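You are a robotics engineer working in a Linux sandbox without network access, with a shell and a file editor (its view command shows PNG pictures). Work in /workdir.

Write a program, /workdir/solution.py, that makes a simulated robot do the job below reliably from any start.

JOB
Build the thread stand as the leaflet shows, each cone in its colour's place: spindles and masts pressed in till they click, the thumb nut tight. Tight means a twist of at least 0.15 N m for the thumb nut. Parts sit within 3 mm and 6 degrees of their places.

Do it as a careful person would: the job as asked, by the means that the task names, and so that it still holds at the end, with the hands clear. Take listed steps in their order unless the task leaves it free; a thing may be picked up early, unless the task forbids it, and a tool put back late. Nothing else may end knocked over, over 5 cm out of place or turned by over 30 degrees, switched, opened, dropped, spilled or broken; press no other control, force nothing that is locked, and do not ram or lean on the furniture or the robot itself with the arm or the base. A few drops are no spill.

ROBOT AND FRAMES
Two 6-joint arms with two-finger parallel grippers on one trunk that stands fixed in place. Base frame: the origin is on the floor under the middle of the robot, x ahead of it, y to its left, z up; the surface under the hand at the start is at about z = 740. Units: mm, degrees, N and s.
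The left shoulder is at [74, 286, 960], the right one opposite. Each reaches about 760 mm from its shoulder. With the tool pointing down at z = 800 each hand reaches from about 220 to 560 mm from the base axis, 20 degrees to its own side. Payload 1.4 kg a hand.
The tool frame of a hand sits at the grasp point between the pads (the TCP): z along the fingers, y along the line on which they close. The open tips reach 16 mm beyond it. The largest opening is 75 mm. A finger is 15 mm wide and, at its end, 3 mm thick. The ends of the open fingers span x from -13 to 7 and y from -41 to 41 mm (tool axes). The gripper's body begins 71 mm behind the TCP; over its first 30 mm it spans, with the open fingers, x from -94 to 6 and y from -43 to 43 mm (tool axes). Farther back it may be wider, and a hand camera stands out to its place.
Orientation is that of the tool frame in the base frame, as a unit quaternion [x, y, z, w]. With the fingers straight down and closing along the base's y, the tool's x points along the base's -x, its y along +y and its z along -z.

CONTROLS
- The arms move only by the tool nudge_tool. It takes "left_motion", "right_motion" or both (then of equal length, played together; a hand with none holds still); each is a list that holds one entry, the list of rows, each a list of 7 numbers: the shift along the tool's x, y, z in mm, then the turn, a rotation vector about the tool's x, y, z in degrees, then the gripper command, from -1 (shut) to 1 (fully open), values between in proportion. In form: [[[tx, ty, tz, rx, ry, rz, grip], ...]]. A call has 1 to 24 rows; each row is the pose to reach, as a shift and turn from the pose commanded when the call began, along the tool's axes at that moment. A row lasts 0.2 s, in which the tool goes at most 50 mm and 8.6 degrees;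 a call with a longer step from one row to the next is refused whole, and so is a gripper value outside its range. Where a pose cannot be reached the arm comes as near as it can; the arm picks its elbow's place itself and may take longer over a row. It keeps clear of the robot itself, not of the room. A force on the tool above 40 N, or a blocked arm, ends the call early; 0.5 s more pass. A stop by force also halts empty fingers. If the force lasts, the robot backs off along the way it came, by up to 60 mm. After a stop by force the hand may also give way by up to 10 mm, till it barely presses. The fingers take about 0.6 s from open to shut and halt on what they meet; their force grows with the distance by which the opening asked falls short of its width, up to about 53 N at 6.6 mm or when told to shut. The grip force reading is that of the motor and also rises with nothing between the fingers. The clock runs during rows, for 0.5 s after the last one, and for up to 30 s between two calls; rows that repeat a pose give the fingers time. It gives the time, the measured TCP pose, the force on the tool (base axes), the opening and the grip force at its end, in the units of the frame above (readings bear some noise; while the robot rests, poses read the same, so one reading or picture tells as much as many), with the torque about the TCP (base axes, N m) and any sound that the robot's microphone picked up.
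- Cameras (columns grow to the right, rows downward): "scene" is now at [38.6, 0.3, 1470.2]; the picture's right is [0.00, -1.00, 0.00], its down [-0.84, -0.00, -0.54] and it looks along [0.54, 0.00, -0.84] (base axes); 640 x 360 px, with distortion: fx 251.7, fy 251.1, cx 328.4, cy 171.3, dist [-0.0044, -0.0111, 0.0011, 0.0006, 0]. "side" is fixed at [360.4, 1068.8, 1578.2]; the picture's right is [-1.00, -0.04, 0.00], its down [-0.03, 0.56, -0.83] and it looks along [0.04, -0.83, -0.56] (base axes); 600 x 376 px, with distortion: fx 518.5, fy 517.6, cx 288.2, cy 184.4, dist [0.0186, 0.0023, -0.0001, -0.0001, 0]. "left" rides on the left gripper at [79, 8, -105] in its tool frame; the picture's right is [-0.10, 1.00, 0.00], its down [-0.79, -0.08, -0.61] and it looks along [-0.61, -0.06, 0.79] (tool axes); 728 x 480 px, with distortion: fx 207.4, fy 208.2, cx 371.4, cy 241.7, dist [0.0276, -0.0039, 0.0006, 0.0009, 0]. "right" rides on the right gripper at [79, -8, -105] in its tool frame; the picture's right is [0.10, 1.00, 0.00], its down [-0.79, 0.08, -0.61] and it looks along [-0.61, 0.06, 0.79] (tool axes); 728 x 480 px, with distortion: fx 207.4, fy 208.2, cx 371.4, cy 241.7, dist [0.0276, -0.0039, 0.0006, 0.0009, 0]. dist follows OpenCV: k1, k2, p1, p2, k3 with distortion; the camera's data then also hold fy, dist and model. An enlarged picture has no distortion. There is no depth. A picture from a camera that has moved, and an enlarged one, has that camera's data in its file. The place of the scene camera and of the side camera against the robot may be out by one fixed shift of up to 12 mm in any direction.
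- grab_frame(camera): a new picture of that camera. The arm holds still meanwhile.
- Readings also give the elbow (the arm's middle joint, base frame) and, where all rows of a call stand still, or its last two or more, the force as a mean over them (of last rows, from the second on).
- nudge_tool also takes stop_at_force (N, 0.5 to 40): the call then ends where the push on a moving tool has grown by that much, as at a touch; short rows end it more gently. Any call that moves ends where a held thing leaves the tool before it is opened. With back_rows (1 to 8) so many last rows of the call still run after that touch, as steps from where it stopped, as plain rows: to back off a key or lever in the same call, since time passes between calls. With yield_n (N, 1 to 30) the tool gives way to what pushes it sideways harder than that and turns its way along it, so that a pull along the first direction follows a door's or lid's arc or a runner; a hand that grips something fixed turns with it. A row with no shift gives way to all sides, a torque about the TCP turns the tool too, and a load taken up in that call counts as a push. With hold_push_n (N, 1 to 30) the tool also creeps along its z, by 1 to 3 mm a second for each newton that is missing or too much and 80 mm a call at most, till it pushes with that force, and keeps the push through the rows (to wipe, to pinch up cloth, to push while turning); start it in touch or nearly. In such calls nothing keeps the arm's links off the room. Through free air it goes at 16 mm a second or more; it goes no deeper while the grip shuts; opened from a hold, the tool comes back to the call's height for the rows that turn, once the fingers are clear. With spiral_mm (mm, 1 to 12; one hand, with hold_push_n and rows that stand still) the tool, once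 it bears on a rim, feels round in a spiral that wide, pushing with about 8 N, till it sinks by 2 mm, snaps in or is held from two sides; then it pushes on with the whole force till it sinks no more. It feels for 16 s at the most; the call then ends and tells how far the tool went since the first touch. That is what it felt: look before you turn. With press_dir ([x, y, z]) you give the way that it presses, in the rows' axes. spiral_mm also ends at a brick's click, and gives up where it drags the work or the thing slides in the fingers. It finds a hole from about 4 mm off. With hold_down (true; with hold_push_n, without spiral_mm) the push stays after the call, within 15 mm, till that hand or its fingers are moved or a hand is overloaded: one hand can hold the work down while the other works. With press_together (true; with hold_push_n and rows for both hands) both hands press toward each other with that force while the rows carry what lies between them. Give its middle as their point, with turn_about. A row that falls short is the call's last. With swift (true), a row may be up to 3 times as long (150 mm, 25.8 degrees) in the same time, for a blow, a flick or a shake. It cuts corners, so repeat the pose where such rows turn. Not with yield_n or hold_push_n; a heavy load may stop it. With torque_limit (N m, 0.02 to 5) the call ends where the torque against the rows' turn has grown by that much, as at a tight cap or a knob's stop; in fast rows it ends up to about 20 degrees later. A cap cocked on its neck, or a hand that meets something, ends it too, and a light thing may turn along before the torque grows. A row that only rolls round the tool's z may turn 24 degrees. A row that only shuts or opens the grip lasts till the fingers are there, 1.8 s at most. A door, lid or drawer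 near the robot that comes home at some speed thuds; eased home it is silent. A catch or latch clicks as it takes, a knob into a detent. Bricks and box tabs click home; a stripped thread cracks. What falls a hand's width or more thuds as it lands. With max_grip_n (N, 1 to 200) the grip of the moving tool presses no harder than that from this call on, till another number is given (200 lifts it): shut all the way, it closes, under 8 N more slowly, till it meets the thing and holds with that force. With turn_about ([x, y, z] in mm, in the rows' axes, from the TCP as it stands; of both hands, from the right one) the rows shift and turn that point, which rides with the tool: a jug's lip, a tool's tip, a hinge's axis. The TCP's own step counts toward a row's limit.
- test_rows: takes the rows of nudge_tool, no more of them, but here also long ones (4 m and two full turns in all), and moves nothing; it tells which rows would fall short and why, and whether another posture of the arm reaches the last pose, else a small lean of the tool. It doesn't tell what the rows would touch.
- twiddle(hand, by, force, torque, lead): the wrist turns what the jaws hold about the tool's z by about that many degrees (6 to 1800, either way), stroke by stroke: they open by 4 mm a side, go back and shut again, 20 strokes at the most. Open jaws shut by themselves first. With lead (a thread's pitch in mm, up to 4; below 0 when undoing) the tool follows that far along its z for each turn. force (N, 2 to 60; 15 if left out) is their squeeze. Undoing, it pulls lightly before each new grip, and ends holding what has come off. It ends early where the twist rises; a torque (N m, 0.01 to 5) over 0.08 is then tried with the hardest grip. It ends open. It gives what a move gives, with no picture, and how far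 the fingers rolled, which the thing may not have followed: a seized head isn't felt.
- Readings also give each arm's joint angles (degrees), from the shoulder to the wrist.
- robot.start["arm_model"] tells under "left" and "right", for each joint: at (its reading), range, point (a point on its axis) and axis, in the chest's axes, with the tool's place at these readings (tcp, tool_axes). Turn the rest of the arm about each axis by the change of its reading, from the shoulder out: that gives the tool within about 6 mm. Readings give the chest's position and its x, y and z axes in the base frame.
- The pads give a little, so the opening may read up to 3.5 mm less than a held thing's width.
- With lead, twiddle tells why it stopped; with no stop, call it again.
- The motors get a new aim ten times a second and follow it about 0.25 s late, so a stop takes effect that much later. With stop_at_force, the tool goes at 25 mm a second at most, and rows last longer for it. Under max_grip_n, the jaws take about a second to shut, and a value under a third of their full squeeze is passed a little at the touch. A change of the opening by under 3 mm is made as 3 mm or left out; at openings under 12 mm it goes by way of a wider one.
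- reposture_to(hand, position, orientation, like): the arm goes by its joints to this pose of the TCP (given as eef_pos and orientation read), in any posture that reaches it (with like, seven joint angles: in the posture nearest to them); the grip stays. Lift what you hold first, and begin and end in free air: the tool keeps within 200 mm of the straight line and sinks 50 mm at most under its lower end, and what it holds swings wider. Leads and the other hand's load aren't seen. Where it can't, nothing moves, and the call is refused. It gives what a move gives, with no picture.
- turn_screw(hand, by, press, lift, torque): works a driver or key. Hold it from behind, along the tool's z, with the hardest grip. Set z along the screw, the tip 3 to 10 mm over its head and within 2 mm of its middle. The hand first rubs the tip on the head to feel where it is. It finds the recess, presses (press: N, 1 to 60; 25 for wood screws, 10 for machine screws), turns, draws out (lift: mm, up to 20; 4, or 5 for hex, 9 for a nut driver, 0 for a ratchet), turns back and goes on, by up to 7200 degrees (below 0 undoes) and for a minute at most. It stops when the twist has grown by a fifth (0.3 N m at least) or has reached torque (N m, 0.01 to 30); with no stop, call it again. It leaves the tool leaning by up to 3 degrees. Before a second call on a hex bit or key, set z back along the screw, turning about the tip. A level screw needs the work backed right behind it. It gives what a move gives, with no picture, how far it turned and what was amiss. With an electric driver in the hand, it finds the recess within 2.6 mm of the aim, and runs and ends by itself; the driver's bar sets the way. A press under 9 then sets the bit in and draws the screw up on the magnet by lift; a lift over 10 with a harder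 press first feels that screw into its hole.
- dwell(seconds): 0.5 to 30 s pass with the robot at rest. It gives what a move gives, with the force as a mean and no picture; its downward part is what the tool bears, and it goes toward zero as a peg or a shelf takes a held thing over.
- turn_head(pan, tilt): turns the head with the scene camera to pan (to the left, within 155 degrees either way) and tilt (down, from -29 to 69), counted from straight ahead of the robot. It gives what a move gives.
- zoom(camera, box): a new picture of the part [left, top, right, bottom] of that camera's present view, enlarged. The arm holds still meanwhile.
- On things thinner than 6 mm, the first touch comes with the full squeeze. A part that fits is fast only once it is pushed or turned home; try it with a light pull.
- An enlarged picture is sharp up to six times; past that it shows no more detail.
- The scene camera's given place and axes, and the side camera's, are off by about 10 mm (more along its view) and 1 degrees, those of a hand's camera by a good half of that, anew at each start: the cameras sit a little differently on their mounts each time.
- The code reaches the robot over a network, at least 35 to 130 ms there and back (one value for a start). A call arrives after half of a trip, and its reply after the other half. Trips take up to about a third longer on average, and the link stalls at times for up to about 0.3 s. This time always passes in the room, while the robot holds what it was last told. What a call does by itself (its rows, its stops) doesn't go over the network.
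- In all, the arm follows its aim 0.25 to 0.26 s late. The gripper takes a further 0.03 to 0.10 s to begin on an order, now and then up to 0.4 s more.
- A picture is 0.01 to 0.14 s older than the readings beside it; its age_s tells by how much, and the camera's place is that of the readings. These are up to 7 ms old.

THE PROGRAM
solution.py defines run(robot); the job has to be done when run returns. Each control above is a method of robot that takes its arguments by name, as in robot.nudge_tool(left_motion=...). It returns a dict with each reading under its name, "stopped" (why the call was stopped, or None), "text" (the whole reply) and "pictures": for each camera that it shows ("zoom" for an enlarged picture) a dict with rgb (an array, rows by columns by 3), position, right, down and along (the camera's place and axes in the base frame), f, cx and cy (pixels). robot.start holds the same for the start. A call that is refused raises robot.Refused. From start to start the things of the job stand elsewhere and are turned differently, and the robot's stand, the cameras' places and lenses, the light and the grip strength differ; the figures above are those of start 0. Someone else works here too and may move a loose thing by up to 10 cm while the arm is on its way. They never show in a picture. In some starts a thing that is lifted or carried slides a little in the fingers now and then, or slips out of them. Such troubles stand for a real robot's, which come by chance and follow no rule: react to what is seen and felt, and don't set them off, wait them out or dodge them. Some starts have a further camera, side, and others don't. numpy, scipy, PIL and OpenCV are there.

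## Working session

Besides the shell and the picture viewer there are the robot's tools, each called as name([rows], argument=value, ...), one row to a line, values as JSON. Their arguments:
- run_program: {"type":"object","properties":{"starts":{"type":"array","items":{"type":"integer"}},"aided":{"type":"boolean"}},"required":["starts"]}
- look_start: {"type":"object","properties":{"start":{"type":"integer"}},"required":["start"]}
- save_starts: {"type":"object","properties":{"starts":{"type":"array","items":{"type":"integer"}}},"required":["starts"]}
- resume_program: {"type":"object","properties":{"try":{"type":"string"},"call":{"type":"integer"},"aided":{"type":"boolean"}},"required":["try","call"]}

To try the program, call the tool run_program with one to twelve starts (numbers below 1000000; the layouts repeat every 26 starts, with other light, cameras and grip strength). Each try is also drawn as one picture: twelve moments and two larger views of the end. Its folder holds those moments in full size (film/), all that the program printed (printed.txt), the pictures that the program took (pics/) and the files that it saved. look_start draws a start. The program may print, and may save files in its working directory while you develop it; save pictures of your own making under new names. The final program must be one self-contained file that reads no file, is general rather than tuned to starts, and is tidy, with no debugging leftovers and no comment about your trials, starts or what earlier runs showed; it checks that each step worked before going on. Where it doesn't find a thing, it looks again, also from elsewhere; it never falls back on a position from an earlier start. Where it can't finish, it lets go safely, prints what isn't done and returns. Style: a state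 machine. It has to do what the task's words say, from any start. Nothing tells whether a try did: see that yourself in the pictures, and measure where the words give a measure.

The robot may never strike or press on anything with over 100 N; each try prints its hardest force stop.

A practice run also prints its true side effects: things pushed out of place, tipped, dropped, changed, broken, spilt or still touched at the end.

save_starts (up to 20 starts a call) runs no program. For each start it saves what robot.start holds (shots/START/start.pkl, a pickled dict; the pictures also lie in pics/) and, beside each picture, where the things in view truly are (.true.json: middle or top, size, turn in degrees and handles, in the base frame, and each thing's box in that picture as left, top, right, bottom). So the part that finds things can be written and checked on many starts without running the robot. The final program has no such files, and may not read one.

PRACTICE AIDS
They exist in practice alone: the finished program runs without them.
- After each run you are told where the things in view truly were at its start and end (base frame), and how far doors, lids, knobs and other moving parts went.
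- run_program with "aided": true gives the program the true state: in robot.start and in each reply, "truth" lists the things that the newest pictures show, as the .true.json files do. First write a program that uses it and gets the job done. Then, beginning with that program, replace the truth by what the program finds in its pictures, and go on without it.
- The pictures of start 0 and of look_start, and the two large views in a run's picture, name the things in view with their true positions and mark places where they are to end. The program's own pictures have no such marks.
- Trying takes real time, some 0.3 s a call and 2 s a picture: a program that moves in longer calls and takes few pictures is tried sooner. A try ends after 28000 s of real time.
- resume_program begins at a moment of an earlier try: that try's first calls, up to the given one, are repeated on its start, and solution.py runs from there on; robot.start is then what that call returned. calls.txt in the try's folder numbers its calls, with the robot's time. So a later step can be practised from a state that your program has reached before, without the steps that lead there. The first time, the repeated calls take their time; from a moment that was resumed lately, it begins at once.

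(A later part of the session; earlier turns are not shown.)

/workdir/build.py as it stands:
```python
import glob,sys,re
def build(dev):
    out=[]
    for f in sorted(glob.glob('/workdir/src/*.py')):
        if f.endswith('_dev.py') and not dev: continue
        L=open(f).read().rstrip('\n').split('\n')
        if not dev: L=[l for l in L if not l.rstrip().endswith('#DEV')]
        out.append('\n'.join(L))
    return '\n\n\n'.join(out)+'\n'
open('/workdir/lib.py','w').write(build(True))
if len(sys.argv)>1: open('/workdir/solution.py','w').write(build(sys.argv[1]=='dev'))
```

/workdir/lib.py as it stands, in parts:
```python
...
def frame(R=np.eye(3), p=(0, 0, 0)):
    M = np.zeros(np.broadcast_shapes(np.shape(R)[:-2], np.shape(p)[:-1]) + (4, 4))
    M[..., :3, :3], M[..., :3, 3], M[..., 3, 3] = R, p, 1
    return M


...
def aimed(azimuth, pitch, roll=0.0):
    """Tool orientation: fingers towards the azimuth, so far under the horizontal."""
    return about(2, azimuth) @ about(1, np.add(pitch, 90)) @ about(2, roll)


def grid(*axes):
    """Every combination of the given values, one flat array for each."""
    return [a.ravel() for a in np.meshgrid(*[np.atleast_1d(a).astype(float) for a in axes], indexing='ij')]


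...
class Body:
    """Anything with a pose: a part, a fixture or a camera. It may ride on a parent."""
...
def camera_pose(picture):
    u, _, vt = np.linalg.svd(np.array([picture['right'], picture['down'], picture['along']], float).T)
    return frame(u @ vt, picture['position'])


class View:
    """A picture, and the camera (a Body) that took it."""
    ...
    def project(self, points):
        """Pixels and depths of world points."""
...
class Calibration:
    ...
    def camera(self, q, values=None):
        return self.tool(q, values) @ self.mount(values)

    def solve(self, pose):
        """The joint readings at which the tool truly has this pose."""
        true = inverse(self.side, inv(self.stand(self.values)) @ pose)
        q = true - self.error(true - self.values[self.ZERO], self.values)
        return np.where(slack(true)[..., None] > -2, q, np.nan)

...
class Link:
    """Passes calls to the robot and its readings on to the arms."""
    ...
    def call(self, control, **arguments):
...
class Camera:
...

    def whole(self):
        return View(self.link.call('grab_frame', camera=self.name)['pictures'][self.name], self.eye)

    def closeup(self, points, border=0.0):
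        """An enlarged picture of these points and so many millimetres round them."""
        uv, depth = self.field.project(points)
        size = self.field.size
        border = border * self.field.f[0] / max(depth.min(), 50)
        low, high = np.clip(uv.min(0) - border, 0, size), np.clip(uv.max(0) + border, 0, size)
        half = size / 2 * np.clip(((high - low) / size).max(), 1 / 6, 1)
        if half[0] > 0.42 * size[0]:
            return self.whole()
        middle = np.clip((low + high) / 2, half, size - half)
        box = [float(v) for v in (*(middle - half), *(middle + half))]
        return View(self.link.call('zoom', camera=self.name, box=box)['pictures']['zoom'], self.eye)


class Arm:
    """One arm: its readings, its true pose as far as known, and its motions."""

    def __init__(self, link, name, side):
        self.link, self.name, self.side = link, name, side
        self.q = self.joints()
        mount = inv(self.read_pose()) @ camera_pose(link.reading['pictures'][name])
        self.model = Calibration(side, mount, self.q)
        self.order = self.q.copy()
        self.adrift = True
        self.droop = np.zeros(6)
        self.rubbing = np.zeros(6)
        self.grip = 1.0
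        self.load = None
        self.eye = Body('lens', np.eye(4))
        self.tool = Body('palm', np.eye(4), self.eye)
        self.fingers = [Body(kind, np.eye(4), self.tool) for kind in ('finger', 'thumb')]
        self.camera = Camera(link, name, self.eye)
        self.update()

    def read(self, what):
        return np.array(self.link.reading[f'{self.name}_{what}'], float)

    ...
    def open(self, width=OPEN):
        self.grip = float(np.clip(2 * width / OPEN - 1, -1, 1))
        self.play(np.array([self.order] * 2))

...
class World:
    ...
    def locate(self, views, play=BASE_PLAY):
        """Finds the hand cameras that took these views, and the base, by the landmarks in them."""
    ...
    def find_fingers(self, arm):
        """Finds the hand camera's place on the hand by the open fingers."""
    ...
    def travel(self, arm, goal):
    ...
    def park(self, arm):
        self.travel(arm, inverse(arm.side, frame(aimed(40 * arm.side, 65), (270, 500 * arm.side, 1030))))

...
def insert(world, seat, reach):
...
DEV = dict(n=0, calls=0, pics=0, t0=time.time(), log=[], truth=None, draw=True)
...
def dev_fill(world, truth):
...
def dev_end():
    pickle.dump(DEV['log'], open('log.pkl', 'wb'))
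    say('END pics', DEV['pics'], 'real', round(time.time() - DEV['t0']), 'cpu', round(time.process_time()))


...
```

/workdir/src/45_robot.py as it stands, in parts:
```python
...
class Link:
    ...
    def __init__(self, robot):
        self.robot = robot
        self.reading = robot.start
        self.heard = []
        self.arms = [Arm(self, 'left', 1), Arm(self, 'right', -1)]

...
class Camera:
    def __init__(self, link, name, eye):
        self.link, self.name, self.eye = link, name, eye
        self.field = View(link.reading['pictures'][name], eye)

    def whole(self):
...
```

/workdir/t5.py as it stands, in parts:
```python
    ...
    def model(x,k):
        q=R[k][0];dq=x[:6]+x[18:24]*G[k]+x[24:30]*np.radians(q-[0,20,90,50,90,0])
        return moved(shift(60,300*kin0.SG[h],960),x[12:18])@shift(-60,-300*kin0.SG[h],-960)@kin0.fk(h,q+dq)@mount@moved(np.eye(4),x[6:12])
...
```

```bash
cd /workdir && cat src/55_plan.py src/60_steps.py
```

```text
# ---------------------------------------------------------------- choosing grips

def lying(foot_radius, top_radius, length):
    """The pose of a tapered part on its side."""
    slope = np.degrees(np.arctan2(foot_radius - top_radius, length))
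    return frame(about(1, 90 + slope), (0, 0, foot_radius * np.cos(np.radians(slope))))


def capsized(height):
    return frame(about(1, 180), (0, 0, height))


class Kind:
    """How parts of one kind are held, how they may rest, and how they go into their places.

    A hold is a point on the part, the bearing from which the fingers come, the part's width there,
    the point between the fingers that meets it, and a price.
    """

    def __init__(self, name, turn, holds, pitch, force, rests, lead, within, free=99.0, near=3.5, drop=0.0, snaps=False):
        self.name = name
        self.spins = spin(np.arange(0, 360, turn))
        self.round = turn < 90
        self.holds, self.pitch, self.force, self.rests = holds, pitch, force, rests
        self.lead, self.within, self.free, self.near = lead, within, free, near
        self.drop, self.snaps = drop, snaps

    def grips(self):
        """Tool poses in the part's axes, their widths and their prices."""
        part, found = [Body(self.name, np.eye(4))], []
        for point, azimuth, width, pad, price in self.holds:
            pitch = self.pitch + np.arange(-180, 180, 7.5)
            R = aimed(azimuth, pitch)
            tools = frame(R, np.subtract(point, R @ np.array(pad, float)))
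            finger = FINGER_BALLS + (0, width / 2 + 7, 0, 0)
            balls = np.vstack([finger, finger * (1, -1, 1, 1), PALM_BALLS, (84, 0, -111, 28)])
            free = clearance(apply(tools, balls[:, :3]), balls[:, 3], part) > 1
            prices = price + np.minimum(((pitch - self.pitch) / 22) ** 2, 5)
            found += [(t, width, p) for t, p in zip(tools[free], prices[free])]
        return tuple(np.array(x) for x in zip(*found))


FLAT = np.eye(4)
DEEP, MIDWAY, TIP = (-2, 0, 2), (0, 0, 7), (2, 0, 11)
GUIDE_HOLDS = [(point, azimuth + way, width, pad, price) for way in (0, 180) for point, azimuth, width, pad, price in (
    ((0, 0, 11), 0, 23.5, MIDWAY, 0), ((-30, 0, 8), 0, 15.2, TIP, 1.5),
    ((-SOCKET_X, -30, 8), 90, 18, TIP, 4), ((-SOCKET_X, 30, 8), 90, 18, TIP, 4))]
KINDS = {kind.name: kind for kind in (
    Kind('spindle', 10, [((0, 0, 52), 0, 8, DEEP, 0), ((0, 0, 52), 0, 8, (3, 0, 13), 3)],
         pitch=50, force=200, rests=[frame(about(1, 92), (0, 0, 7.3))], lead=14, within=1.1, snaps=True),
    Kind('dish', 10, [((0, 0, 8.5), 0, 58, TIP, 0), ((-7, 0, 8.5), 0, 57, TIP, 4)],
         pitch=45, force=20, rests=[FLAT, capsized(11)], lead=86, within=2.0, free=2.5, near=1.0),
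    Kind('holder', 11.25, [((0, 0, 32), 0, 29, DEEP, 0), ((0, 0, 30), 0, 28, MIDWAY, 1.5)],
         pitch=45, force=40, rests=[FLAT, lying(15.9, 12.6, 40), capsized(45)], lead=83, within=1.5, drop=24),
    Kind('cone', 10, [((0, 0, 72), 0, 44, DEEP, 0), ((0, 0, 55), 0, 47, DEEP, 1), ((0, 0, 86), 0, 42, MIDWAY, 2)],
         pitch=40, force=25, rests=[FLAT, lying(27.9, 19.6, 96)], lead=83, within=2.5, free=0, drop=6),
    Kind('black mast', 90, [((0, 0, 118), 0, 18, DEEP, 0), ((0, 0, 122), 0, 18, MIDWAY, 1), ((0, 0, 80), 0, 18, TIP, 3)],
         pitch=42, force=200, rests=[frame(about(1, 90), (0, 0, 9))], lead=22.5, within=1.0, snaps=True),
    Kind('silver mast', 90, [((0, 0, 55), 0, 16, DEEP, 0), ((0, 0, 80), 0, 16, DEEP, 1), ((0, 0, 65), 0, 16, TIP, 3)],
         pitch=42, force=200, rests=[frame(about(1, 90), (0, 0, 8))], lead=22.5, within=1.0, snaps=True),
    Kind('guide', 360, GUIDE_HOLDS,
         pitch=45, force=40, rests=[FLAT, frame(about(1, 184), (0, 0, 15.8))], lead=37, within=1.0),
    Kind('collar', 10, [((0, 0, 5.5), 0, 22, TIP, 0), ((0, 0, 6), 0, 22, (3, 0, 13), 2)],
         pitch=45, force=25, rests=[FLAT], lead=21.5, within=0.7, near=5, drop=6),
    Kind('nut', 10, [((0, 0, 10.5), 0, 25, (1, 0, 9), 0)],
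         pitch=45, force=25, rests=[FLAT, capsized(14.2)], lead=13, within=0.7),
)}


def opening(width):
    return min(OPEN, width + 22)


class Reach:
    """One checked way to hold a part at a site: by which arm and grip, and from where the hand comes."""

    def __init__(self, arm, grip, width, tool, standoff, drop, price):
        self.arm, self.grip, self.width, self.tool = arm, grip, width, tool
        self.standoff, self.drop, self.price = standoff, drop, price


class Site:
    """A pose of a part, and the price of each way (arm and grip) to hold it there.

    The part leaves or enters the site straight along its axis by `lift`, or else straight up.
    """

    def __init__(self, world, part, pose, lift=0.0, drop=0.0):
        self.world, self.part, self.pose, self.drop = world, part, pose, drop
        self.rise = pose[:3, 2] * (lift + 10) if lift else EZ * 20
        kind = KINDS[part.kind]
        self.grips, self.widths, prices = kind.grips
        self.tools = pose @ kind.spins @ self.grips[:, None]
        self.prices = np.concatenate([self.estimate(arm) + prices[:, None] / 2 for arm in world.arms])
        self.price = self.prices.min(1)
        self.reaches = {}

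    def estimate(self, arm):
        tools = self.tools
        outward = unit((self.pose[:3, 3] - ROOT * (1, arm.side, 1)) * (1, 1, 0))
        likely = ((tools[..., 2, 2] < 0.05) & (np.abs(tools[..., 2, 1]) < 0.62) & (tools[..., :3, 2] @ outward > -0.6)
                  & (apply(tools, arm.model.mount()[:3, 3])[..., 2] > TABLE_TOP + 12))
        prices = np.full(tools.shape[:2], np.inf)
        if likely.any():
            q = arm.model.solve(np.stack([tools[likely], moved(tools[likely], self.rise)]))
            room = slack(q).min(0)
            price = (8 / (np.maximum(room, 0) + 2) + ((q[0, :, 4] - 90) / 60) ** 2 + (q[0, :, 5] / 130) ** 2
                     + (tools[likely][:, 2, 1] / 0.4) ** 2)
            prices[likely] = np.where(room > 0, price, np.inf)
        return prices

    def check(self, way):
        """Looks for a free approach for this way of holding, and settles its price."""
        arm, grip = self.world.arms[way // len(self.grips)], way % len(self.grips)
        spins = [k for k in np.argsort(self.prices[way]) if np.isfinite(self.prices[way, k])][:14]
        best = None
        for k in spins:
            if best and self.prices[way, k] >= best.price:
                break
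            reach = self.approach(arm, grip, self.tools[grip, k], self.prices[way, k])
            if reach and (not best or reach.price < best.price):
                best = reach
        self.reaches[way] = best
        self.price[way] = best.price if best else np.inf

    def approach(self, arm, grip, tool, price):
        width, other = self.widths[grip], self.world.other(arm)
        rest = [b for b in self.world.obstacles(arm, [self.part]) if b.kind != 'limb' and not b.rides(other.eye)]
        floors = [b for b in rest if b.kind in ('table', 'mat', 'base')]
        rest = [b for b in rest if b not in floors]

        def room(tools, gap, extra=()):
            q = arm.model.solve(np.array(tools))
            if slack(q).min() < 0:
                return -1.0
            balls = arm.balls(q, gap)
            if clearance(*balls, floors).min() < 0.4:
                return -1.0
            return clearance(*balls, [*rest, *extra]).min()

        for drop in np.arange(0, self.drop + 1, 3):
            low = moved(tool, unit(self.rise) * drop)
            gap = min(room([low], opening(width)), room([moved(tool, self.rise * t) for t in (0.5, 1)], width))
            if gap > 1.5:
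                break
        else:
            return None
        itself = [Body(self.part.kind, self.pose)]
        for standoff in (-45 * tool[:3, 2], 40 * unit(EZ - tool[:3, 2]), 40 * EZ, -45 * unit(tool[:3, 2] * (1, 1, 0))):
            way_in = room([moved(low, standoff * t) for t in (0.25, 0.5, 0.75, 1)], opening(width), itself)
            if way_in > 1.5:
                return Reach(arm, self.grips[grip], width, tool, standoff, drop, price + 6 / min(gap, way_in) + drop / 8)
        return None


def cheapest_chain(sites):
    """The ways and sites that take a part from the first site to the second; None if there are none."""
    count = len(sites)
    for _ in range(900):
        prices = np.array([site.price for site in sites]) + 4
        graph = np.full((count + prices.shape[1],) * 2, np.inf)
        graph[:count, count:], graph[count:, :count] = prices, prices.T
        length, after = dijkstra(graph, indices=1, return_predecessors=True)
        if not np.isfinite(length[0]):
            return None
        chain = [0]
        while chain[-1] != 1:
            chain.append(after[chain[-1]])
        links = [(sites[min(pair)], max(pair) - count) for pair in zip(chain, chain[1:])]
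        unchecked = [(site, way) for site, way in links if way not in site.reaches]
        if not unchecked:
            return [(site, site.reaches[way]) for site, way in links]
        for site, way in unchecked:
            site.check(way)
    return None


def spare_sites(world, part, count=60):
    """Free places within easy reach where the part could be put down for a new grip."""
    kind, draw = KINDS[part.kind], world.dice.uniform
    others = [b for b in world.things() if b not in (part, world.mat)]
    front = world.mat.at[0] - MAT_HALF[0]
    poses = []
    for rest in kind.rests[:2]:
        spots = np.c_[draw(front + 25, 620, 700), draw(-560, 560, 700), np.full(700, MAT_TOP)]
        tried = frame(about(2, draw(0, 360, 700)), spots) @ frame(p=-apply(rest, part.shape.ball[0]) * (1, 1, 0)) @ rest
        beads = apply(tried, part.shape.beads)
        beyond = (np.abs(apply(inv(world.mat.pose), beads)[..., :2]) - MAT_HALF).max(2)
        tried[beyond.min(1) > 0, 2, 3] -= MAT_TOP - TABLE_TOP
        flat = ((beyond.max(1) < -5) | (beyond.min(1) > 12)) & (beads[..., 0].min(1) > front + 5)
        room = clearance(beads, 0.0, others, 60.0)
        distance = norm(np.abs(spots[:, :2]) - ROOT[:2], axis=1)
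        order = np.argsort(np.abs(distance - 380) / 4 - room + draw(0, 25, 700))
        share = 10 if kind.round and rest is FLAT else count
        poses += [tried[k] for k in order if flat[k] and room[k] > 14][:share]
    return [Site(world, part, pose) for pose in poses]


def plan(world, part, seat):
    """The part's next move: how to take it, and where and how to put it."""
    kind = KINDS[part.kind]
    sites = [Site(world, part, part.pose, part.sunk), Site(world, part, seat, kind.lead, kind.drop)]
    chain = cheapest_chain(sites)
    if not chain or chain[0][1].price + chain[1][1].price > 13:
        chain = cheapest_chain(sites + spare_sites(world, part))
    return chain
# ---------------------------------------------------------------- handling

class Lost(Setback):
    """A part is not where it was thought to be."""


RESTING = spread((4, 4, 1), (2, 2, 3))
IN_HAND = spread(2.5, 4)
SEATED = spread((1.2, 1.2, 3), (2, 2, 1.5))


def nearest_tool(part, pose, grip, like):
    """The tool's pose with this grip on the part at this pose, spun as its symmetry allows to be most like another."""
    kind = KINDS[part.kind]
    tools = pose @ (spin(np.arange(360.0)) if kind.round else kind.spins) @ grip
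    return tools[np.argmax((tools[:, :3, :3] * like[:3, :3]).sum((1, 2)))]


def carrying(arm, pose, like):
    """The tool's pose that brings its load to this pose."""
    return nearest_tool(arm.load, pose, inv(arm.load.pose) @ arm.tool.pose, like)


def take(world, part, site, reach):
    """Looks at the part from close by, grips it and lifts it."""
    arm, kind = reach.arm, KINDS[part.kind]
    start = moved(reach.tool, reach.standoff)
    world.make_way(arm, [start, reach.tool])
    arm.grip = 2 * opening(reach.width) / OPEN - 1
    world.travel(arm, arm.model.solve(start))
    view = arm.camera.closeup(part.corners, 30)
    world.locate([view])
    if not world.gauge([view], part, RESTING):
        raise Lost(f'the {part.name} is not where it was seen')
    tool = nearest_tool(part, part.pose, reach.grip, reach.tool)
    say('take', part.name, desc(reach), 'shift', change(reach.tool, tool))  #DEV
    if norm(change(reach.tool, tool)[:3]) > 10:
        raise Setback(f'the {part.name} has shifted')
    near = moved(tool, reach.standoff * 0.6)
    arm.follow(np.vstack([arm.line(near), arm.line(tool, near)]), 14.0)
    arm.settle(tool, within=1.3, tries=3)
    arm.shut(kind.force)
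    say('gap', arm.gap, 'miss', change(tool, arm.tool.pose))  #DEV
    if not -5 < arm.gap - reach.width < 4.5:
        back_off(arm, reach)
        raise Setback(f'the grip on the {part.name} missed')
    part.pose = moved(part.pose, arm.tool.pose[:3, 1] * apply(inv(arm.tool.pose), tool[:3, 3])[1] * -1)
    part.attach(arm.eye)
    arm.load = part
    arm.glide(moved(arm.tool.pose, site.rise), 8.0, free=False)
    part.sunk = 0.0


def back_off(arm, reach):
    arm.open(opening(reach.width))
    arm.glide(moved(arm.tool.pose, reach.standoff), 16.0)


def sight(world, part, arms, points, doubt):
    """Pictures of the points by these arms correct the cameras' poses and the part's."""
    views = [arm.camera.closeup(points, 22) for arm in arms]
    world.locate(views)
    return world.gauge(views, part, doubt)


class Descent:
    """The way of a held part straight down to its seat (a pose in the base's axes)."""

    def __init__(self, world, seat, reach):
        self.world, self.seat, self.reach = world, seat, reach
        self.arm, self.part = reach.arm, reach.arm.load
        self.kind = KINDS[self.part.kind]

    @property
    def goal(self):
        return self.world.base.pose @ self.seat

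    @property
    def height(self):
        return apply(inv(self.goal), self.part.at)[2]

    def tool_at(self, height):
        return carrying(self.arm, self.goal @ shift(z=height), self.reach.tool)

    def push(self, heights, force, offsets=None, twists=None):
        """A row for each height, with a straight downward force and, if given, sideways offsets and twists."""
        arm, count = self.arm, len(heights)
        offsets = np.zeros((count, 3)) if offsets is None else offsets
        twists = np.zeros(count) if twists is None else twists
        tool, pivot = self.tool_at(0), self.goal[:3, 3]
        poses = [moved(turned(tool, EZ * t, pivot), EZ * h + d) for h, d, t in zip(heights, offsets, twists)]
        arm.drive(arm.model.solve(np.array(poses)), arm.strain(arm.q, offsets * 0.08 - EZ * force, self.part.at))
        say('push', force, round(heights[-1], 1), norm(offsets, axis=1).max().round(1), change(self.goal, self.part.pose), arm.read('ft_force'))  #DEV

    def circle(self, inner, outer):
        t = np.linspace(0, 1, 23)
        radius = inner + (outer - inner) * t
        twists = 0 * t if self.kind.round else radius * np.sin(t * 2 * np.pi)
        self.push(np.full(len(t), self.height), 1.5, heading(t * 1080) * radius[:, None], twists)

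    def feel(self, level, near):
        """Works the part down to this height with a light push, circling ever wider where it sticks too high."""
        radii, start = [0, 2, 3.5, 5], self.height
        stuck = 0
        while self.height > level + 0.4 and stuck < len(radii):
            before = self.height
            if stuck:
                self.circle(*radii[stuck - 1:stuck + 1])
            else:
                step = min(np.clip(start - before, 3, 22), max(before - level - 3, 0.5))
                self.push(np.linspace(before, before - step, int(step / 5) + 3), 0.9)
            stuck = 0 if before - self.height > 2 else stuck + 1
            if stuck and self.height < level + near:
                break
        return self.height < level + near

    def press(self):
        """Pushes harder and harder till the part snaps in."""
        arm, posture, point = self.arm, self.arm.q, self.part.at
        heard = len(arm.link.heard)
        for force in (8, 13, 18, 23, 28, 33):
            arm.lean(posture, -EZ * force, point)
            snapped = any('snap' in sound or 'click' in sound for sound in arm.link.heard[heard:])
            if snapped:
                break
        say('pressed', force, arm.link.heard[heard:], arm.read('ft_force'), change(self.goal, self.part.pose))  #DEV
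        arm.lean(posture, -EZ * 0.5, point)
        return snapped

    def relax(self):
        self.arm.lean(self.arm.q, np.zeros(3), self.part.at)


def line_up(world, way):
    """Brings the held part over its place and lines it up by sight."""
    arm, other, kind, part = way.arm, world.other(way.arm), way.kind, way.part
    world.make_way(arm, [way.tool_at(kind.lead + 10), way.tool_at(way.reach.drop)])
    world.travel(arm, arm.model.solve(way.tool_at(kind.lead + 10)))
    entry = apply(way.goal, [(0, 0, kind.lead + z) for z in (1, 3, 5)])
    eyes = [arm]
    if kind.within < 1.8 and world.watch(other, entry, (entry[0] - arm.eye.at) * (1, 1, 0)):
        eyes.append(other)
    for _ in range(3):
        if not sight(world, part, eyes, np.vstack([entry, part.corners]), IN_HAND):
            raise Setback(f'the {part.name} cannot be made out in the hand')
        off = change(arm.tool.pose, way.tool_at(kind.lead + 2.5))
        arm.settle(way.tool_at(kind.lead + 2.5), part.at, kind.within * 0.7, 5)
        say('aligned', off, change(way.goal, part.pose))  #DEV
        if norm(off[:2]) < 6 and norm(off[3:]) < 4:
            break


def insert(world, seat, reach):
    way = Descent(world, seat, reach)
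    arm, kind = way.arm, way.kind
    for _ in range(3):
        line_up(world, way)
        if kind.name == 'nut':
            return
        arm.glide(way.tool_at(kind.lead - 2.5), 3.0, free=False)
        if kind.free < kind.lead - 5:
            arm.glide(way.tool_at(max(kind.free, reach.drop)), 10.0, free=False)
        say('glided', change(way.goal, way.part.pose))  #DEV
        if way.feel(max(reach.drop, 2 * kind.snaps), kind.near) and (not kind.snaps or way.press()):
            way.relax()
            return
        way.relax()
        arm.glide(way.tool_at(kind.lead + 10), 8.0, free=False)
    raise Setback(f'the {way.part.name} does not go into its place')


def let_go(world, reach, pose, parent=None):
    arm = reach.arm
    part = arm.load
    arm.open(opening(reach.width))
    arm.load = None
    part.attach(parent)
    part.pose = pose
    arm.glide(moved(arm.tool.pose, reach.standoff), 16.0)
```

```bash
cd /workdir && cat src/95_dev.py exp.py; echo ------; cat runs/021_start0/solution.py; echo -----; cat runs/022_start0/solution.py; ls runs
```

```text
import os, pickle, sys, time
np.set_printoptions(precision=2, suppress=True, linewidth=200)
DEV = dict(n=0, calls=0, pics=0, t0=time.time(), log=[], truth=None, draw=True)


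def say(*a):
    print(f'[{DEV["calls"]}]', *a, flush=True)


def dev_call(link, control, arguments, reply):
    DEV['calls'] += 1
    DEV['pics'] += len(reply.get('pictures', {}))
    if reply.get('truth'):
        DEV['truth'] = reply['truth']
    known = ('time', 'left_', 'right_', 'chest', 'head', 'right joints', 'left joints', 'picture', 'truth')
    extra = [l for l in reply['text'].split('\n') if l and not l.startswith(known)]
    if extra and control not in ('zoom', 'grab_frame'):
        say('TEXT', control, ' | '.join(extra)[:400])
    DEV['log'].append((control, arguments, {k: v for k, v in reply.items() if k not in ('pictures', 'truth')}, [a.order.copy() for a in link.arms]))


def dev_fit(tag, fit):
    DEV['n'] += 1
    traces = fit.traces(4)
    s, n = fit.support()
    say(f'fit{DEV["n"]} {tag} sup {s:.2f}/{n}', ' '.join(f'{m.kind}{fit.outcome(m)[0].round(1).tolist()}' for m in fit.movers if tag != 'locate' or m.kind in ('lens', 'base')).replace(', ', ' '))
    if not DEV['draw']:
        return
    os.makedirs('ov', exist_ok=True)
    for k, view in enumerate(dict.fromkeys(v for v, _ in fit.pairs)):
        im = view.rgb[:, :, ::-1].copy()
        for t in traces:
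            if t.view is view:
                for uv, s in zip(t.uv, t.support()):
                    u, v = np.rint(uv).astype(int)
                    im[v:v + 2, u:u + 1] = (0, 255, 0) if s > .4 else (0, 0, 255)
        if view.size[0] == 728:
            im = im[::-1, ::-1].copy()
        cv2.imwrite(f'ov/{DEV["n"]:03d}_{k}_{tag.replace(" ", "")}.jpg', im, [1, 90])


def dev_world(robot):
    """A world filled from the true state."""
    world = World(Link(robot))
    truth = [t for t in robot.start['truth']]
    return world, truth


def dev_fill(world, truth):
    black = next(t['centre'] for t in truth if t['name'] == 'black mast')
    x, y = black[:2]
    world.mat = Body('mat', shift(x + 29.2, y + 200.2, MAT_TOP))
    world.base = Body('base', shift(x + 45.4, y + 200, MAT_TOP))
    for t in truth:
        kind = {'cone dish': 'dish', 'cone holder': 'holder', 'thread guide': 'guide', 'spacer collar': 'collar'}.get(t['name'], t['name'])
        kind = 'cone' if 'thread cone' in kind else kind
        c = t['centre']
        b = Part(t['name'].replace(' thread', '') if kind == 'cone' else kind, shift(c[0], c[1], t['foot_top_z'][0]), {'spindle': 14, 'black mast': 22, 'silver mast': 22}.get(kind, 0))
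        if 3 < t['tilt'] < 20 and kind == 'dish':
            rel = apply(inv(world.mat.pose), c)[:2]
            k = np.argmax(np.abs(rel) - MAT_HALF)
            b.pose = frame(rotation(np.cross(EZ, np.eye(3)[k] * np.sign(rel[k])) * t['tilt']), c) @ shift(z=-5.5)
        if kind == 'guide':
            b.pose = shift(c[0], c[1], t['foot_top_z'][0]) @ spin(t['yaw'] + 90) @ shift(32, 0, 0)
        world.parts.append(b)
        stand = {'spindle': 'spindle block', 'black mast': 'mast block', 'silver mast': 'mast block', 'collar': 'peg'}.get(kind)
        if stand:
            world.fixtures.append(Body(stand, shift(c[0], c[1], MAT_TOP)))


def dev_save(world, name):
    robot, world.link.robot = world.link.robot, None
    pickle.dump((world, DEV['calls'], DEV['n']), open(f'/workdir/tmp/ck_{name}.pkl', 'wb'))
    world.link.robot = robot
    say('CHECKPOINT', name, 'time', world.link.reading['time'], 'real', round(time.time() - DEV['t0']))


def dev_load(robot, name):
    world, DEV['calls'], DEV['n'] = pickle.load(open(f'/workdir/tmp/ck_{name}.pkl', 'rb'))
    world.link.robot = robot
    for b in world.things() + [b for a in world.arms for b in a.bodies]:
        b.shape = SHAPES.get(b.kind, b.shape)
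    return world


def dev_end():
    pickle.dump(DEV['log'], open('log.pkl', 'wb'))
    say('END pics', DEV['pics'], 'real', round(time.time() - DEV['t0']), 'cpu', round(time.process_time()))


def desc(r):
    z = r.tool[:3, 2]
    return f'{r.arm.name[0]} p{np.degrees(np.arcsin(-z[2])):.0f} az{bearing(z):.0f} d{r.drop:.0f} ${r.price:.1f}'
from lib import *
SE=[('spindle',0,y,6) for y in(85,0,-85)]+[('dish',0,y,20) for y in(85,0,-85)]+[('holder',0,y,23) for y in(85,0,-85)]+[(n+' cone',0,y,23) for n,y in(('navy',85),('pink',0),('yellow',-85))]+[('black mast',67,0,23),('silver mast',67,0,133),('guide',67,0,245),('collar',67,0,261),('nut',67,0,269)]
def begin(robot):
    w=World(Link(robot))
    for a in w.arms: w.park(a)
    w.link.call('grab_frame',camera='scene');dev_fill(w,DEV['truth'])
    for a in w.arms:
        w.find_fingers(a)
        for p,az,pi,ro in (((420,200,960),-10,70,0),((520,120,980),-40,55,30),((480,330,950),-30,65,-50)):
            M=frame(aimed(az*a.side,pi,ro*a.side),np.multiply(p,(1,a.side,1))+(0,-50,30))
            w.travel(a,a.model.solve(M))
            w.locate([a.camera.whole()])
        w.park(a)
    return w
def step(w,k):
    name,*s=SE[k];seat=shift(*s)
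    p=min((p for p in w.parts if p.name==name and not p.parent),key=lambda p:norm(p.at-w.base.at))
    c=plan(w,p,w.base.pose@seat);say('STEP',k,name,[desc(l[1]) for l in c])
    take(w,p,*c[0]);r=c[1][1];insert(w,seat,r)
    if name=='nut': return r
    pose=w.base.pose@seat
    sp=np.round(bearing((inv(pose)@p.pose)[:3,0])/(1 if KINDS[p.kind].round else 90))*(1 if KINDS[p.kind].round else 90)
    let_go(w,r,pose@spin(sp),w.base)
    p.attach(None);ok=sight(w,p,[r.arm],p.corners,SEATED);p.attach(w.base)
    say('SEATED',name,ok,change(w.base.pose@seat@spin(sp),p.pose),'time',w.link.reading['time'])
    if KINDS[p.kind].snaps: p.local=seat@spin(sp)
def refresh(w):
    w.link.call('grab_frame',camera='scene');T=list(DEV['truth'])
    try: w.link.call('grab_frame',camera='side');T+=[t for t in DEV['truth'] if not any(norm(np.subtract(t['centre'],u['centre']))<1 for u in T)]
    except Setback: pass
    class W: pass
    v=W();v.parts=[];v.fixtures=[]
    if not any(t['name']=='black mast' for t in T): T.append(dict(name='black mast',centre=[0,0,0],foot_top_z=[0,0],tilt=0))
    dev_fill(v,T)
    for p in w.parts:
        if p.parent: continue
        if not any(q.name==p.name and norm(q.at-p.at)<8 for q in v.parts):
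            c=[q for q in v.parts if q.name==p.name and not any(r.name==p.name and norm(q.at-r.at)<8 for r in w.parts)]
            if c: q=min(c,key=lambda q:norm(q.at-p.at));say('MOVED',p.name,p.at,q.at);p.pose=q.pose
def tstep(w,k):
    for i in range(3):
        try: return step(w,k)
        except Lost as e: say('LOST',e);refresh(w)
    raise Setback('x')
------
import sys
sys.path.insert(0,'/workdir')
from exp import *
def run(robot):
  try:
    w=dev_load(robot,'n29');r=w.r;arm=r.arm;other=w.other(arm);nut=arm.load;arm.load=None
    seat=w.base.pose@shift(67,0,269);nut.attach(w.base);nut.pose=seat@shift(z=2.3)
    def tools(az,pitch,h):
        R=aimed(az,pitch);return seat@frame(R,np.array([0,0,10.5+h])-R@np.array([1,0,6.]))
    az=np.arange(-90,100,2.5)
    for pitch in (20,25,30,35,40,45):
        ok=np.ones(len(az),bool)
        for h in (0,6):
            q=arm.model.solve(tools(az,pitch,h));ok&=(slack(q)>2)&(np.nan_to_num(q[:,2])>30)
            ok[ok]=w.room_at(arm,q[ok],33,but=[p for p in w.parts if p.kind in('silver mast','collar','nut')])>3
        say(pitch,az[ok])
        if pitch==35: hi,lo=az[ok].max(),az[ok].min()
    lo=max(lo,hi-97);pitch=35
    def arc(a,b,h): return arm.model.solve(tools(np.linspace(a,b,int(abs(b-a)/7.5)+2)[1:],pitch,h))
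    def tr():
        v=arm.camera.closeup(apply(seat,[(0,0,-18),(0,0,30)]),15);w.locate([v]);w.gauge([v],nut,spread((.3,.3,2),.3))
        say('TRUTH',change(seat,nut.pose)[:3],[(t['centre'],t['yaw'],t['tilt']) for t in DEV['truth'] if t['name'] in('thumb nut','cone stand base','thread guide')])
    arm.glide(tools(lo,pitch,2));tr()
    for k in range(15):
        h=max(0,2-k*.25)
        arm.drive(arc(lo,hi,h));a=change(tools(hi,pitch,h),arm.tool.pose)
        arm.shut(10);g=arm.gap;t0=arm.read('torque')
        arm.drive(arc(hi,lo,h));b=change(tools(lo,pitch,h),arm.tool.pose)
        say(k,a,b,g,arm.gap,t0[2],arm.read('torque')[2],arm.read('grip_force'),w.link.reading['time'])
        arm.open(33)
        tr();dev_save(w,f'm{k}')
  finally: dev_end()
-----
import sys
sys.path.insert(0,'/workdir')
from exp import *
def run(robot):
  try:
    w=dev_load(robot,'n29');seat=w.base.pose@shift(67,0,269)
    w=dev_load(robot,'m14');r=w.r;arm=r.arm
    def tools(az,pitch,h):
        R=aimed(az,pitch);return seat@frame(R,np.array([0,0,10.5+h])-R@np.array([1,0,6.]))
    pitch=35;h=1
    def arc(a,b,h,st=7.5): return arm.model.solve(tools(np.linspace(a,b,int(abs(b-a)/st)+2)[1:],pitch,h))
    def tr():
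        v=arm.camera.closeup(apply(seat,[(0,0,-18),(0,0,30)]),15)
        say('TRUTH',[(t['centre'],t['yaw'],t['tilt']) for t in DEV['truth'] if t['name'] in('thumb nut','cone stand base')])
    a=-22
    for F in (20,30,53,53):
        arm.drive(arc(a,50,h));arm.shut(F);a=50
        say('F',F,arm.gap,arm.read('torque'),arm.torques(),arm.read('grip_force'))
        for k in range(5):
            arm.drive(arc(a,a-12,h,3));a-=12
            lag=(arm.order-arm.q-arm.droop)*STIFFNESS
            J=jacobian(arm.side,arm.q,seat[:3,3]+EZ*10);wr=np.linalg.solve(np.vstack([J[:3]*0.18/np.pi,J[3:]]).T,lag)
            say(a,change(tools(a,pitch,h),arm.tool.pose),arm.gap,arm.read('torque'),wr,[(t['yaw']) for t in DEV['truth'] if t['name'] in('thumb nut','cone stand base')])
        arm.open(33);tr();dev_save(w,f'f{F}')
  finally: dev_end()
003_start1
004_start1
005_start1
006_start1
007_start1
008_start1
008_start14
008_start5
009_start1
010_start1
011_start1
012_start1
013_start0
014_start0
015_start0
016_start0
017_start0
018_start0
019_start0
020_start0
021_start0
022_start0
```

```bash
cd /workdir && ls runs/004_start1/pics | head -20; for f in $(ls runs/004_start1/pics/*zoom*.json | head -3); do echo $f; cat $f; echo; done; grep -n zoom runs/004_start1/calls.txt | head -5; cat runs/013_start0/pics/009_scene.json; cat ov.py mont.py truth.py; df -h /workdir | tail -1; du -sh runs
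```

```text
000_left.json
000_left.png
000_right.json
000_right.png
000_scene.json
000_scene.png
000_side.json
000_side.png
001_zoom.json
001_zoom.png
002_zoom.json
002_zoom.png
003_zoom.json
003_zoom.png
004_zoom.json
004_zoom.png
005_zoom.json
005_zoom.png
006_zoom.json
006_zoom.png
runs/004_start1/pics/001_zoom.json
{"position": [41.7, 3.5, 1473.5], "right": [0.0394, -0.9992, 0.0], "down": [-0.8177, -0.0323, -0.5747], "along": [0.5743, 0.0227, -0.8183], "f": 841.0, "cx": 240.2, "cy": 471.5, "age_s": 0.018}
runs/004_start1/pics/002_zoom.json
{"position": [41.7, 3.5, 1473.5], "right": [0.0394, -0.9992, 0.0], "down": [-0.8177, -0.0323, -0.5747], "along": [0.5743, 0.0227, -0.8183], "f": 1817.8, "cx": 370.1, "cy": 988.2, "age_s": 0.031}
runs/004_start1/pics/003_zoom.json
{"position": [41.7, 3.5, 1473.5], "right": [0.0394, -0.9992, 0.0], "down": [-0.8177, -0.0323, -0.5747], "along": [0.5743, 0.0227, -0.8183], "f": 1817.8, "cx": -74.4, "cy": 958.7, "age_s": 0.034}
1:1 0.1 s zoom
2:2 0.2 s zoom
3:3 0.2 s zoom
4:4 0.3 s zoom
5:5 0.4 s zoom
{"position": [38.6, 0.3, 1470.2], "right": [0.0036, -1.0, 0.0], "down": [-0.8401, -0.003, -0.5424], "along": [0.5424, 0.0019, -0.8401], "f": 251.7, "cx": 328.4, "cy": 171.3, "fy": 251.1, "dist": [-0.0044, -0.0111, 0.0011, 0.0006, 0], "model": "radial", "age_s": 0.111}import sys,glob,cv2
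from mont import mont
# ov.py RUN COLS SCALE n n n | pN for raw picture N | pl for last raw
run=glob.glob(f'/workdir/runs/{sys.argv[1]}*')[0];fs=[]
for a in sys.argv[4:]:
    if a[0]=='p':
        P=sorted(glob.glob(f'{run}/pics/*.png'),key=lambda f:int(f.split('/')[-1].split('_')[0]))
        sel=[P[int(a[1:])]] if a[1]=='-' else glob.glob(f'{run}/pics/{int(a[1:]):03d}_*.png')
        for f in sel:
            im=cv2.imread(f);im=im[::-1,::-1].copy() if im.shape[1]==728 else im
            cv2.putText(im,f.split('/')[-1],(3,14),0,0.5,(0,255,255),1);fs.append(im)
    elif a[0]=='f': fs+=sorted(glob.glob(f'{run}/film/*'))[int(a[1:]):][:1]
    else: fs+=sorted(glob.glob(f'{run}/ov/{int(a):03d}_*'))
mont(fs,int(sys.argv[2]),scale=float(sys.argv[3]))
import cv2,numpy as np,sys
def mont(files,cols=2,out='tmp/m.png',scale=1.0,label=True):
    ims=[cv2.imread(f) if isinstance(f,str) else f for f in files]
    h=max(i.shape[0] for i in ims); w=max(i.shape[1] for i in ims)
    rows=(len(ims)+cols-1)//cols
    M=np.zeros((rows*h,cols*w,3),np.uint8)
    for k,i in enumerate(ims):
        i=i.copy()
        if i.ndim==2: i=cv2.cvtColor(i,cv2.COLOR_GRAY2BGR)
        if label and isinstance(files[k],str): cv2.putText(i,files[k].split('/')[-1],(3,14),0,0.5,(0,255,255),1)
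        M[k//cols*h:k//cols*h+i.shape[0],k%cols*w:k%cols*w+i.shape[1]]=i
    if scale!=1: M=cv2.resize(M,None,fx=scale,fy=scale,interpolation=cv2.INTER_AREA if scale<1 else cv2.INTER_CUBIC)
    cv2.imwrite(out,M)
if __name__=='__main__':
    mont(sys.argv[3:],int(sys.argv[1]),scale=float(sys.argv[2]))
import json,glob,sys
def truth(s):
    T={}
    for f in glob.glob(f'shots/{s}/pics/*.true.json'):
        d=json.load(open(f))
        for t in d['things']:
            T[(t['name'],tuple(t.get('centre',t.get('top',[0]))))]=t
    return T
if __name__=='__main__':
  for s in sys.argv[1:]:
    print('==',s)
    for k,t in sorted(truth(s).items()):
        print('  ',{a:b for a,b in t.items() if a!='box'})
/dev/vda        252G  2.2G   79G   3% /
277M	runs
```

```bash
cd /workdir && python3 - <<'E'
import cv2,numpy as np
ims=[cv2.imread(f'shots/{k}/pics/000_scene.png')[60:260,140:560] for k in range(0,24,2)]
m=np.vstack([np.hstack(ims[i:i+3]) for i in range(0,12,3)])
cv2.imwrite('tmp/m.png',m)
E
```

```text
(no output)
```

View /workdir/tmp/m.png

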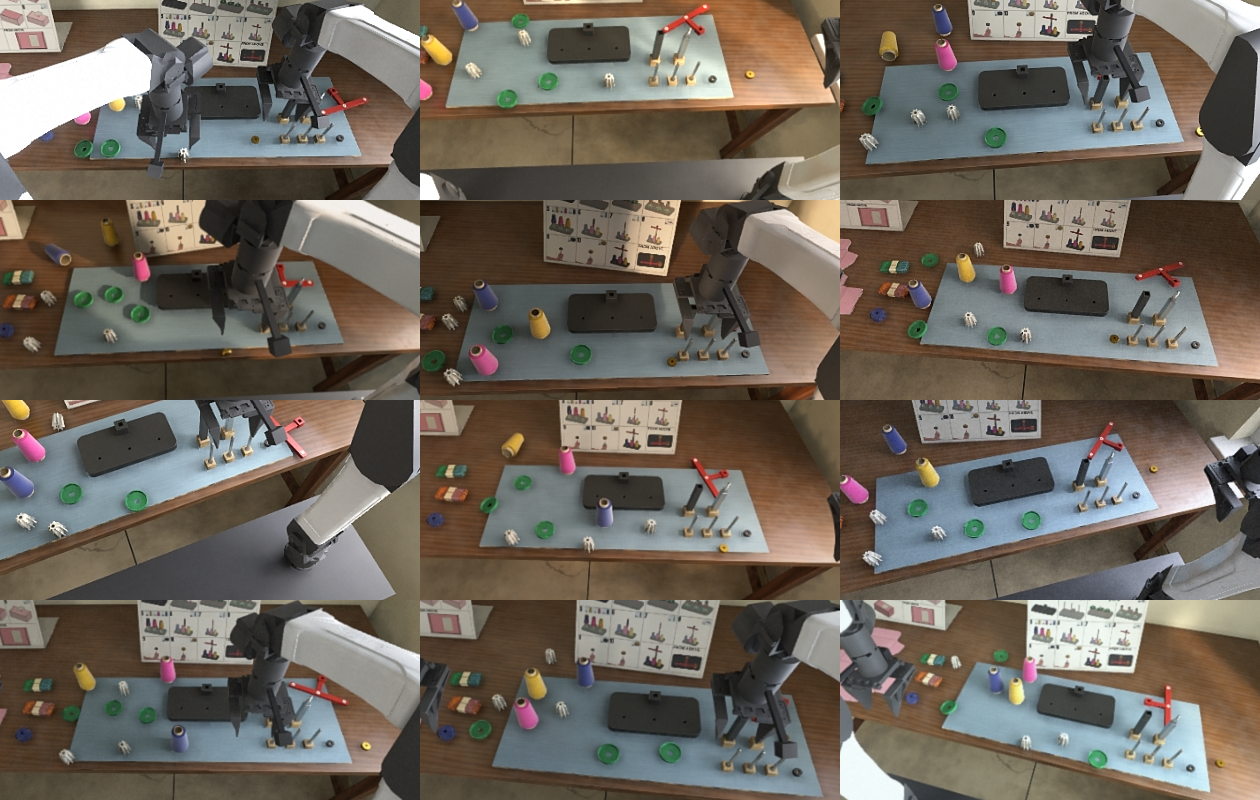

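```bash
cd /workdir && python3 - <<'E'
p='src/45_robot.py'
s=open(p).read()
old=s[s.index("    def whole(self):"):s.index("class Arm:")]
new='''    def whole(self):
        return View(self.link.call('grab_frame', camera=self.name)['pictures'][self.name], self.eye)

    def zoom(self, middle, half):
        middle = np.clip(middle, half, self.field.size - half)
        box = [float(v) for v in (*(middle - half), *(middle + half))]
        return self.link.call('zoom', camera=self.name, box=box)['pictures']['zoom']

    def window(self, points, border):
        """The corners of the picture's part that holds these points and so many millimetres round them."""
        uv, depth = self.field.project(points)
        border = border * self.field.f[0] / max(depth.min(), 50)
        return np.clip([uv.min(0) - border, uv.max(0) + border], 0, self.field.size)

    def closeup(self, points, border=0.0):
        low, high = self.window(points, border)
        share = np.clip(((high - low) / self.field.size).max(), 1 / 6, 1)
        return self.whole() if share > 0.84 else View(self.zoom((low + high) / 2, self.field.size / 2 * share), self.eye)

    def mosaic(self, points, power=5.0):
        """One sharp picture of all these points, put together from enlarged ones."""
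        low, high = self.window(points, 0)
        half = self.field.size / power / 2
        counts = np.ceil((high - low) / (2 * half - 3)).astype(int)
        middles = np.transpose(grid(*[np.linspace(a, b, n) for a, b, n in zip(low + half, high - half, counts)]))
        tiles = [self.zoom(middle, half) for middle in middles]
        centres = np.array([(tile['cx'], tile['cy']) for tile in tiles])
        centre = centres.max(0)
        size = tuple(int(v) for v in centre - centres.min(0) + self.field.size)
        total, weight = np.zeros((2, size[1], size[0], 3), np.float32)
        for tile, offset in zip(tiles, centre - centres):
            slide = np.c_[np.eye(2), offset]
            total += cv2.warpAffine(np.float32(tile['rgb']), slide, size)
            weight += cv2.warpAffine(np.ones(np.shape(tile['rgb']), np.float32), slide, size)
        rgb = np.uint8(total / np.maximum(weight, 1e-3) + 0.5)
        return View(dict(rgb=rgb, f=tiles[0]['f'], cx=centre[0], cy=centre[1]), self.eye)


'''
s=s.replace(old,new)
open(p,'w').write(s)
E
python3 build.py
cat > solution.py <<'E'
import sys
sys.path.insert(0,'/workdir')
from exp import *
import lib
def run(robot):
  REC=[]
  orig=lib.dev_call
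  def rec(link,control,arguments,reply):
      orig(link,control,arguments,reply);REC.append((control,arguments,reply))
  lib.dev_call=rec
  DEV['draw']=False
  try:
    w=World(Link(robot))
    w.link.call('turn_head',pan=0,tilt=55)
    for a in w.arms: w.park(a)
    r=w.link.call('grab_frame',camera='scene');T=list(DEV['truth'])
    eye=Body('lens',camera_pose(r['pictures']['scene']));cam=Camera(w.link,'scene',eye)
    pts=np.array([(290,-560,740),(290,680,740),(900,680,740),(900,-560,740),(900,0,1000)])
    v=cam.mosaic(pts)
    cv2.imwrite('mosaic.png',v.rgb[:,:,::-1])
    pickle.dump(dict(rgb=v.rgb,f=v.f,c=v.c,pose=eye.pose,truth=T,q=[a.q for a in w.arms]),open('survey.pkl','wb'))
    dev_fill(w,T)
    for a in w.arms:
        w.find_fingers(a)
        for p,az,pi,ro in (((420,200,960),-10,70,0),((520,120,980),-40,55,30),((480,330,950),-30,65,-50)):
            M=frame(aimed(az*a.side,pi,ro*a.side),np.multiply(p,(1,a.side,1))+(0,-50,30))
            w.travel(a,a.model.solve(M))
            w.locate([a.camera.whole()])
        w.park(a)
  finally:
    pickle.dump((robot.start,REC),open('rec.pkl','wb'))
    dev_end()
E
```

```text
(no output)
```

run_program(starts=[26,27], aided=true)

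```text
start 26: the program crashed; ended at 11 s after 8 calls; force stops 0; side effects: none; picture: runs/023_start26/film.png
truly, at the start (base frame, mm): cone dish middle [357.0, 343.0, 750.0], turned -169.0 degrees; cone holder middle [326.0, 29.0, 771.0], turned 15.0 degrees; navy thread cone middle [702.0, 185.0, 792.0], turned 54.0 degrees; cone dish middle [568.0, 101.0, 754.0], turned -35.0 degrees; cone holder middle [720.0, 309.0, 762.0], turned 75.0 degrees; pink thread cone middle [473.0, 371.0, 792.0], turned 176.0 degrees; cone dish middle [356.0, 257.0, 754.0], turned 5.0 degrees; cone holder middle [523.0, 180.0, 771.0], turned 39.0 degrees; yellow thread cone middle [518.0, 258.0, 801.0], turned -105.0 degrees; thread guide middle [538.0, -512.0, 757.0], turned -72.0 degrees; spacer collar middle [380.0, -465.0, 761.0], turned -90.0 degrees; spindle middle [380.0, -290.0, 802.0], turned -90.0 degrees; spindle middle [380.0, -345.0, 802.0], turned -90.0 degrees; spindle middle [380.0, -400.0, 802.0], turned -90.0 degrees; black mast middle [455.0, -300.0, 818.0], turned -90.0 degrees; silver mast middle [455.0, -375.0, 826.0], turned -90.0 degrees
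truly, at the end (base frame, mm): cone dish middle [357.0, 343.0, 750.0], turned -169.0 degrees; cone holder middle [326.0, 29.0, 771.0], turned 15.0 degrees; navy thread cone middle [702.0, 185.0, 792.0], turned 54.0 degrees; cone dish middle [568.0, 101.0, 754.0], turned -35.0 degrees; cone holder middle [720.0, 309.0, 762.0], turned 75.0 degrees; pink thread cone middle [473.0, 371.0, 792.0], turned 176.0 degrees; cone dish middle [356.0, 257.0, 754.0], turned 5.0 degrees; cone holder middle [523.0, 180.0, 771.0], turned 39.0 degrees; yellow thread cone middle [518.0, 258.0, 801.0], turned -105.0 degrees; thread guide middle [538.0, -512.0, 757.0], turned -72.0 degrees; spacer collar middle [380.0, -465.0, 761.0], turned -90.0 degrees; spindle middle [380.0, -290.0, 802.0], turned -90.0 degrees; spindle middle [380.0, -345.0, 802.0], turned -90.0 degrees; spindle middle [380.0, -400.0, 802.0], turned -90.0 degrees; black mast middle [455.0, -300.0, 818.0], turned -90.0 degrees; silver mast middle [455.0, -375.0, 826.0], turned -90.0 degrees
[8] END pics 1 real 5 cpu 1
Traceback (most recent call last):
  File "solution.py", line 17, in run
    eye=Body('lens',camera_pose(r['pictures']['scene']));cam=Camera(w.link,'scene',eye)
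                                                             ~~~~~~^^^^^^^^^^^^^^^^^^^^
  File "/workdir/lib.py", line 853, in __init__
    self.field = View(link.reading['pictures'][name], eye)
                      ~~~~~~~~~~~~~~~~~~~~~~~~^^^^^^
KeyError: 'scene'

start 27: the program crashed; ended at 12 s after 8 calls; force stops 0; side effects: none; picture: runs/023_start27/film.png
truly, at the start (base frame, mm): cone dish middle [503.0, 395.0, 754.0], turned 61.0 degrees; cone holder middle [514.0, 306.0, 771.0], turned -113.0 degrees; navy thread cone middle [676.0, 207.0, 801.0], turned 72.0 degrees; cone dish middle [712.0, 342.0, 751.0], turned -7.0 degrees; cone holder middle [410.0, 318.0, 771.0], turned -15.0 degrees; pink thread cone middle [411.0, 186.0, 801.0], turned -107.0 degrees; cone dish middle [450.0, -99.0, 754.0], turned 82.0 degrees; cone holder middle [420.0, 400.0, 771.0], turned 134.0 degrees; yellow thread cone middle [597.0, 459.0, 792.0], turned -64.0 degrees; thread guide middle [630.0, -341.0, 757.0], turned -91.0 degrees; spacer collar middle [430.0, -365.0, 761.0], turned -90.0 degrees; spindle middle [430.0, -190.0, 802.0], turned -90.0 degrees; spindle middle [430.0, -245.0, 802.0], turned -90.0 degrees; spindle middle [430.0, -300.0, 802.0], turned -90.0 degrees; black mast middle [505.0, -200.0, 818.0], turned -90.0 degrees; silver mast middle [505.0, -275.0, 826.0], turned -90.0 degrees
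truly, at the end (base frame, mm): cone dish middle [503.0, 395.0, 754.0], turned 61.0 degrees; cone holder middle [514.0, 306.0, 771.0], turned -113.0 degrees; navy thread cone middle [676.0, 207.0, 801.0], turned 72.0 degrees; cone dish middle [712.0, 342.0, 751.0], turned -7.0 degrees; cone holder middle [410.0, 318.0, 771.0], turned -15.0 degrees; pink thread cone middle [411.0, 186.0, 801.0], turned -107.0 degrees; cone dish middle [450.0, -99.0, 754.0], turned 82.0 degrees; cone holder middle [420.0, 400.0, 771.0], turned 134.0 degrees; yellow thread cone middle [597.0, 459.0, 792.0], turned -64.0 degrees; thread guide middle [630.0, -341.0, 757.0], turned -91.0 degrees; spacer collar middle [430.0, -365.0, 761.0], turned -90.0 degrees; spindle middle [430.0, -190.0, 802.0], turned -90.0 degrees; spindle middle [430.0, -245.0, 802.0], turned -90.0 degrees; spindle middle [430.0, -300.0, 802.0], turned -90.0 degrees; black mast middle [505.0, -200.0, 818.0], turned -90.0 degrees; silver mast middle [505.0, -275.0, 826.0], turned -90.0 degrees
[8] END pics 1 real 5 cpu 1
Traceback (most recent call last):
  File "solution.py", line 17, in run
    eye=Body('lens',camera_pose(r['pictures']['scene']));cam=Camera(w.link,'scene',eye)
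                                                             ~~~~~~^^^^^^^^^^^^^^^^^^^^
  File "/workdir/lib.py", line 853, in __init__
    self.field = View(link.reading['pictures'][name], eye)
                      ~~~~~~~~~~~~~~~~~~~~~~~~^^^^^^
KeyError: 'scene'
```

```bash
cd /workdir; ls runs | tail -3
```

```text
022_start0
023_start26
023_start27
```

```bash
cd /workdir && python3 - <<'E'
p='src/45_robot.py'
s=open(p).read()
s=s.replace("""    def __init__(self, link, name, eye):
        self.link, self.name, self.eye = link, name, eye
        self.field = View(link.reading['pictures'][name], eye)
""","""    def __init__(self, link, name, eye):
        self.link, self.name, self.eye = link, name, eye
        self.field = View(link.robot.start['pictures'][name], eye)
""")
open(p,'w').write(s)
E
python3 build.py
```

```text
(no output)
```

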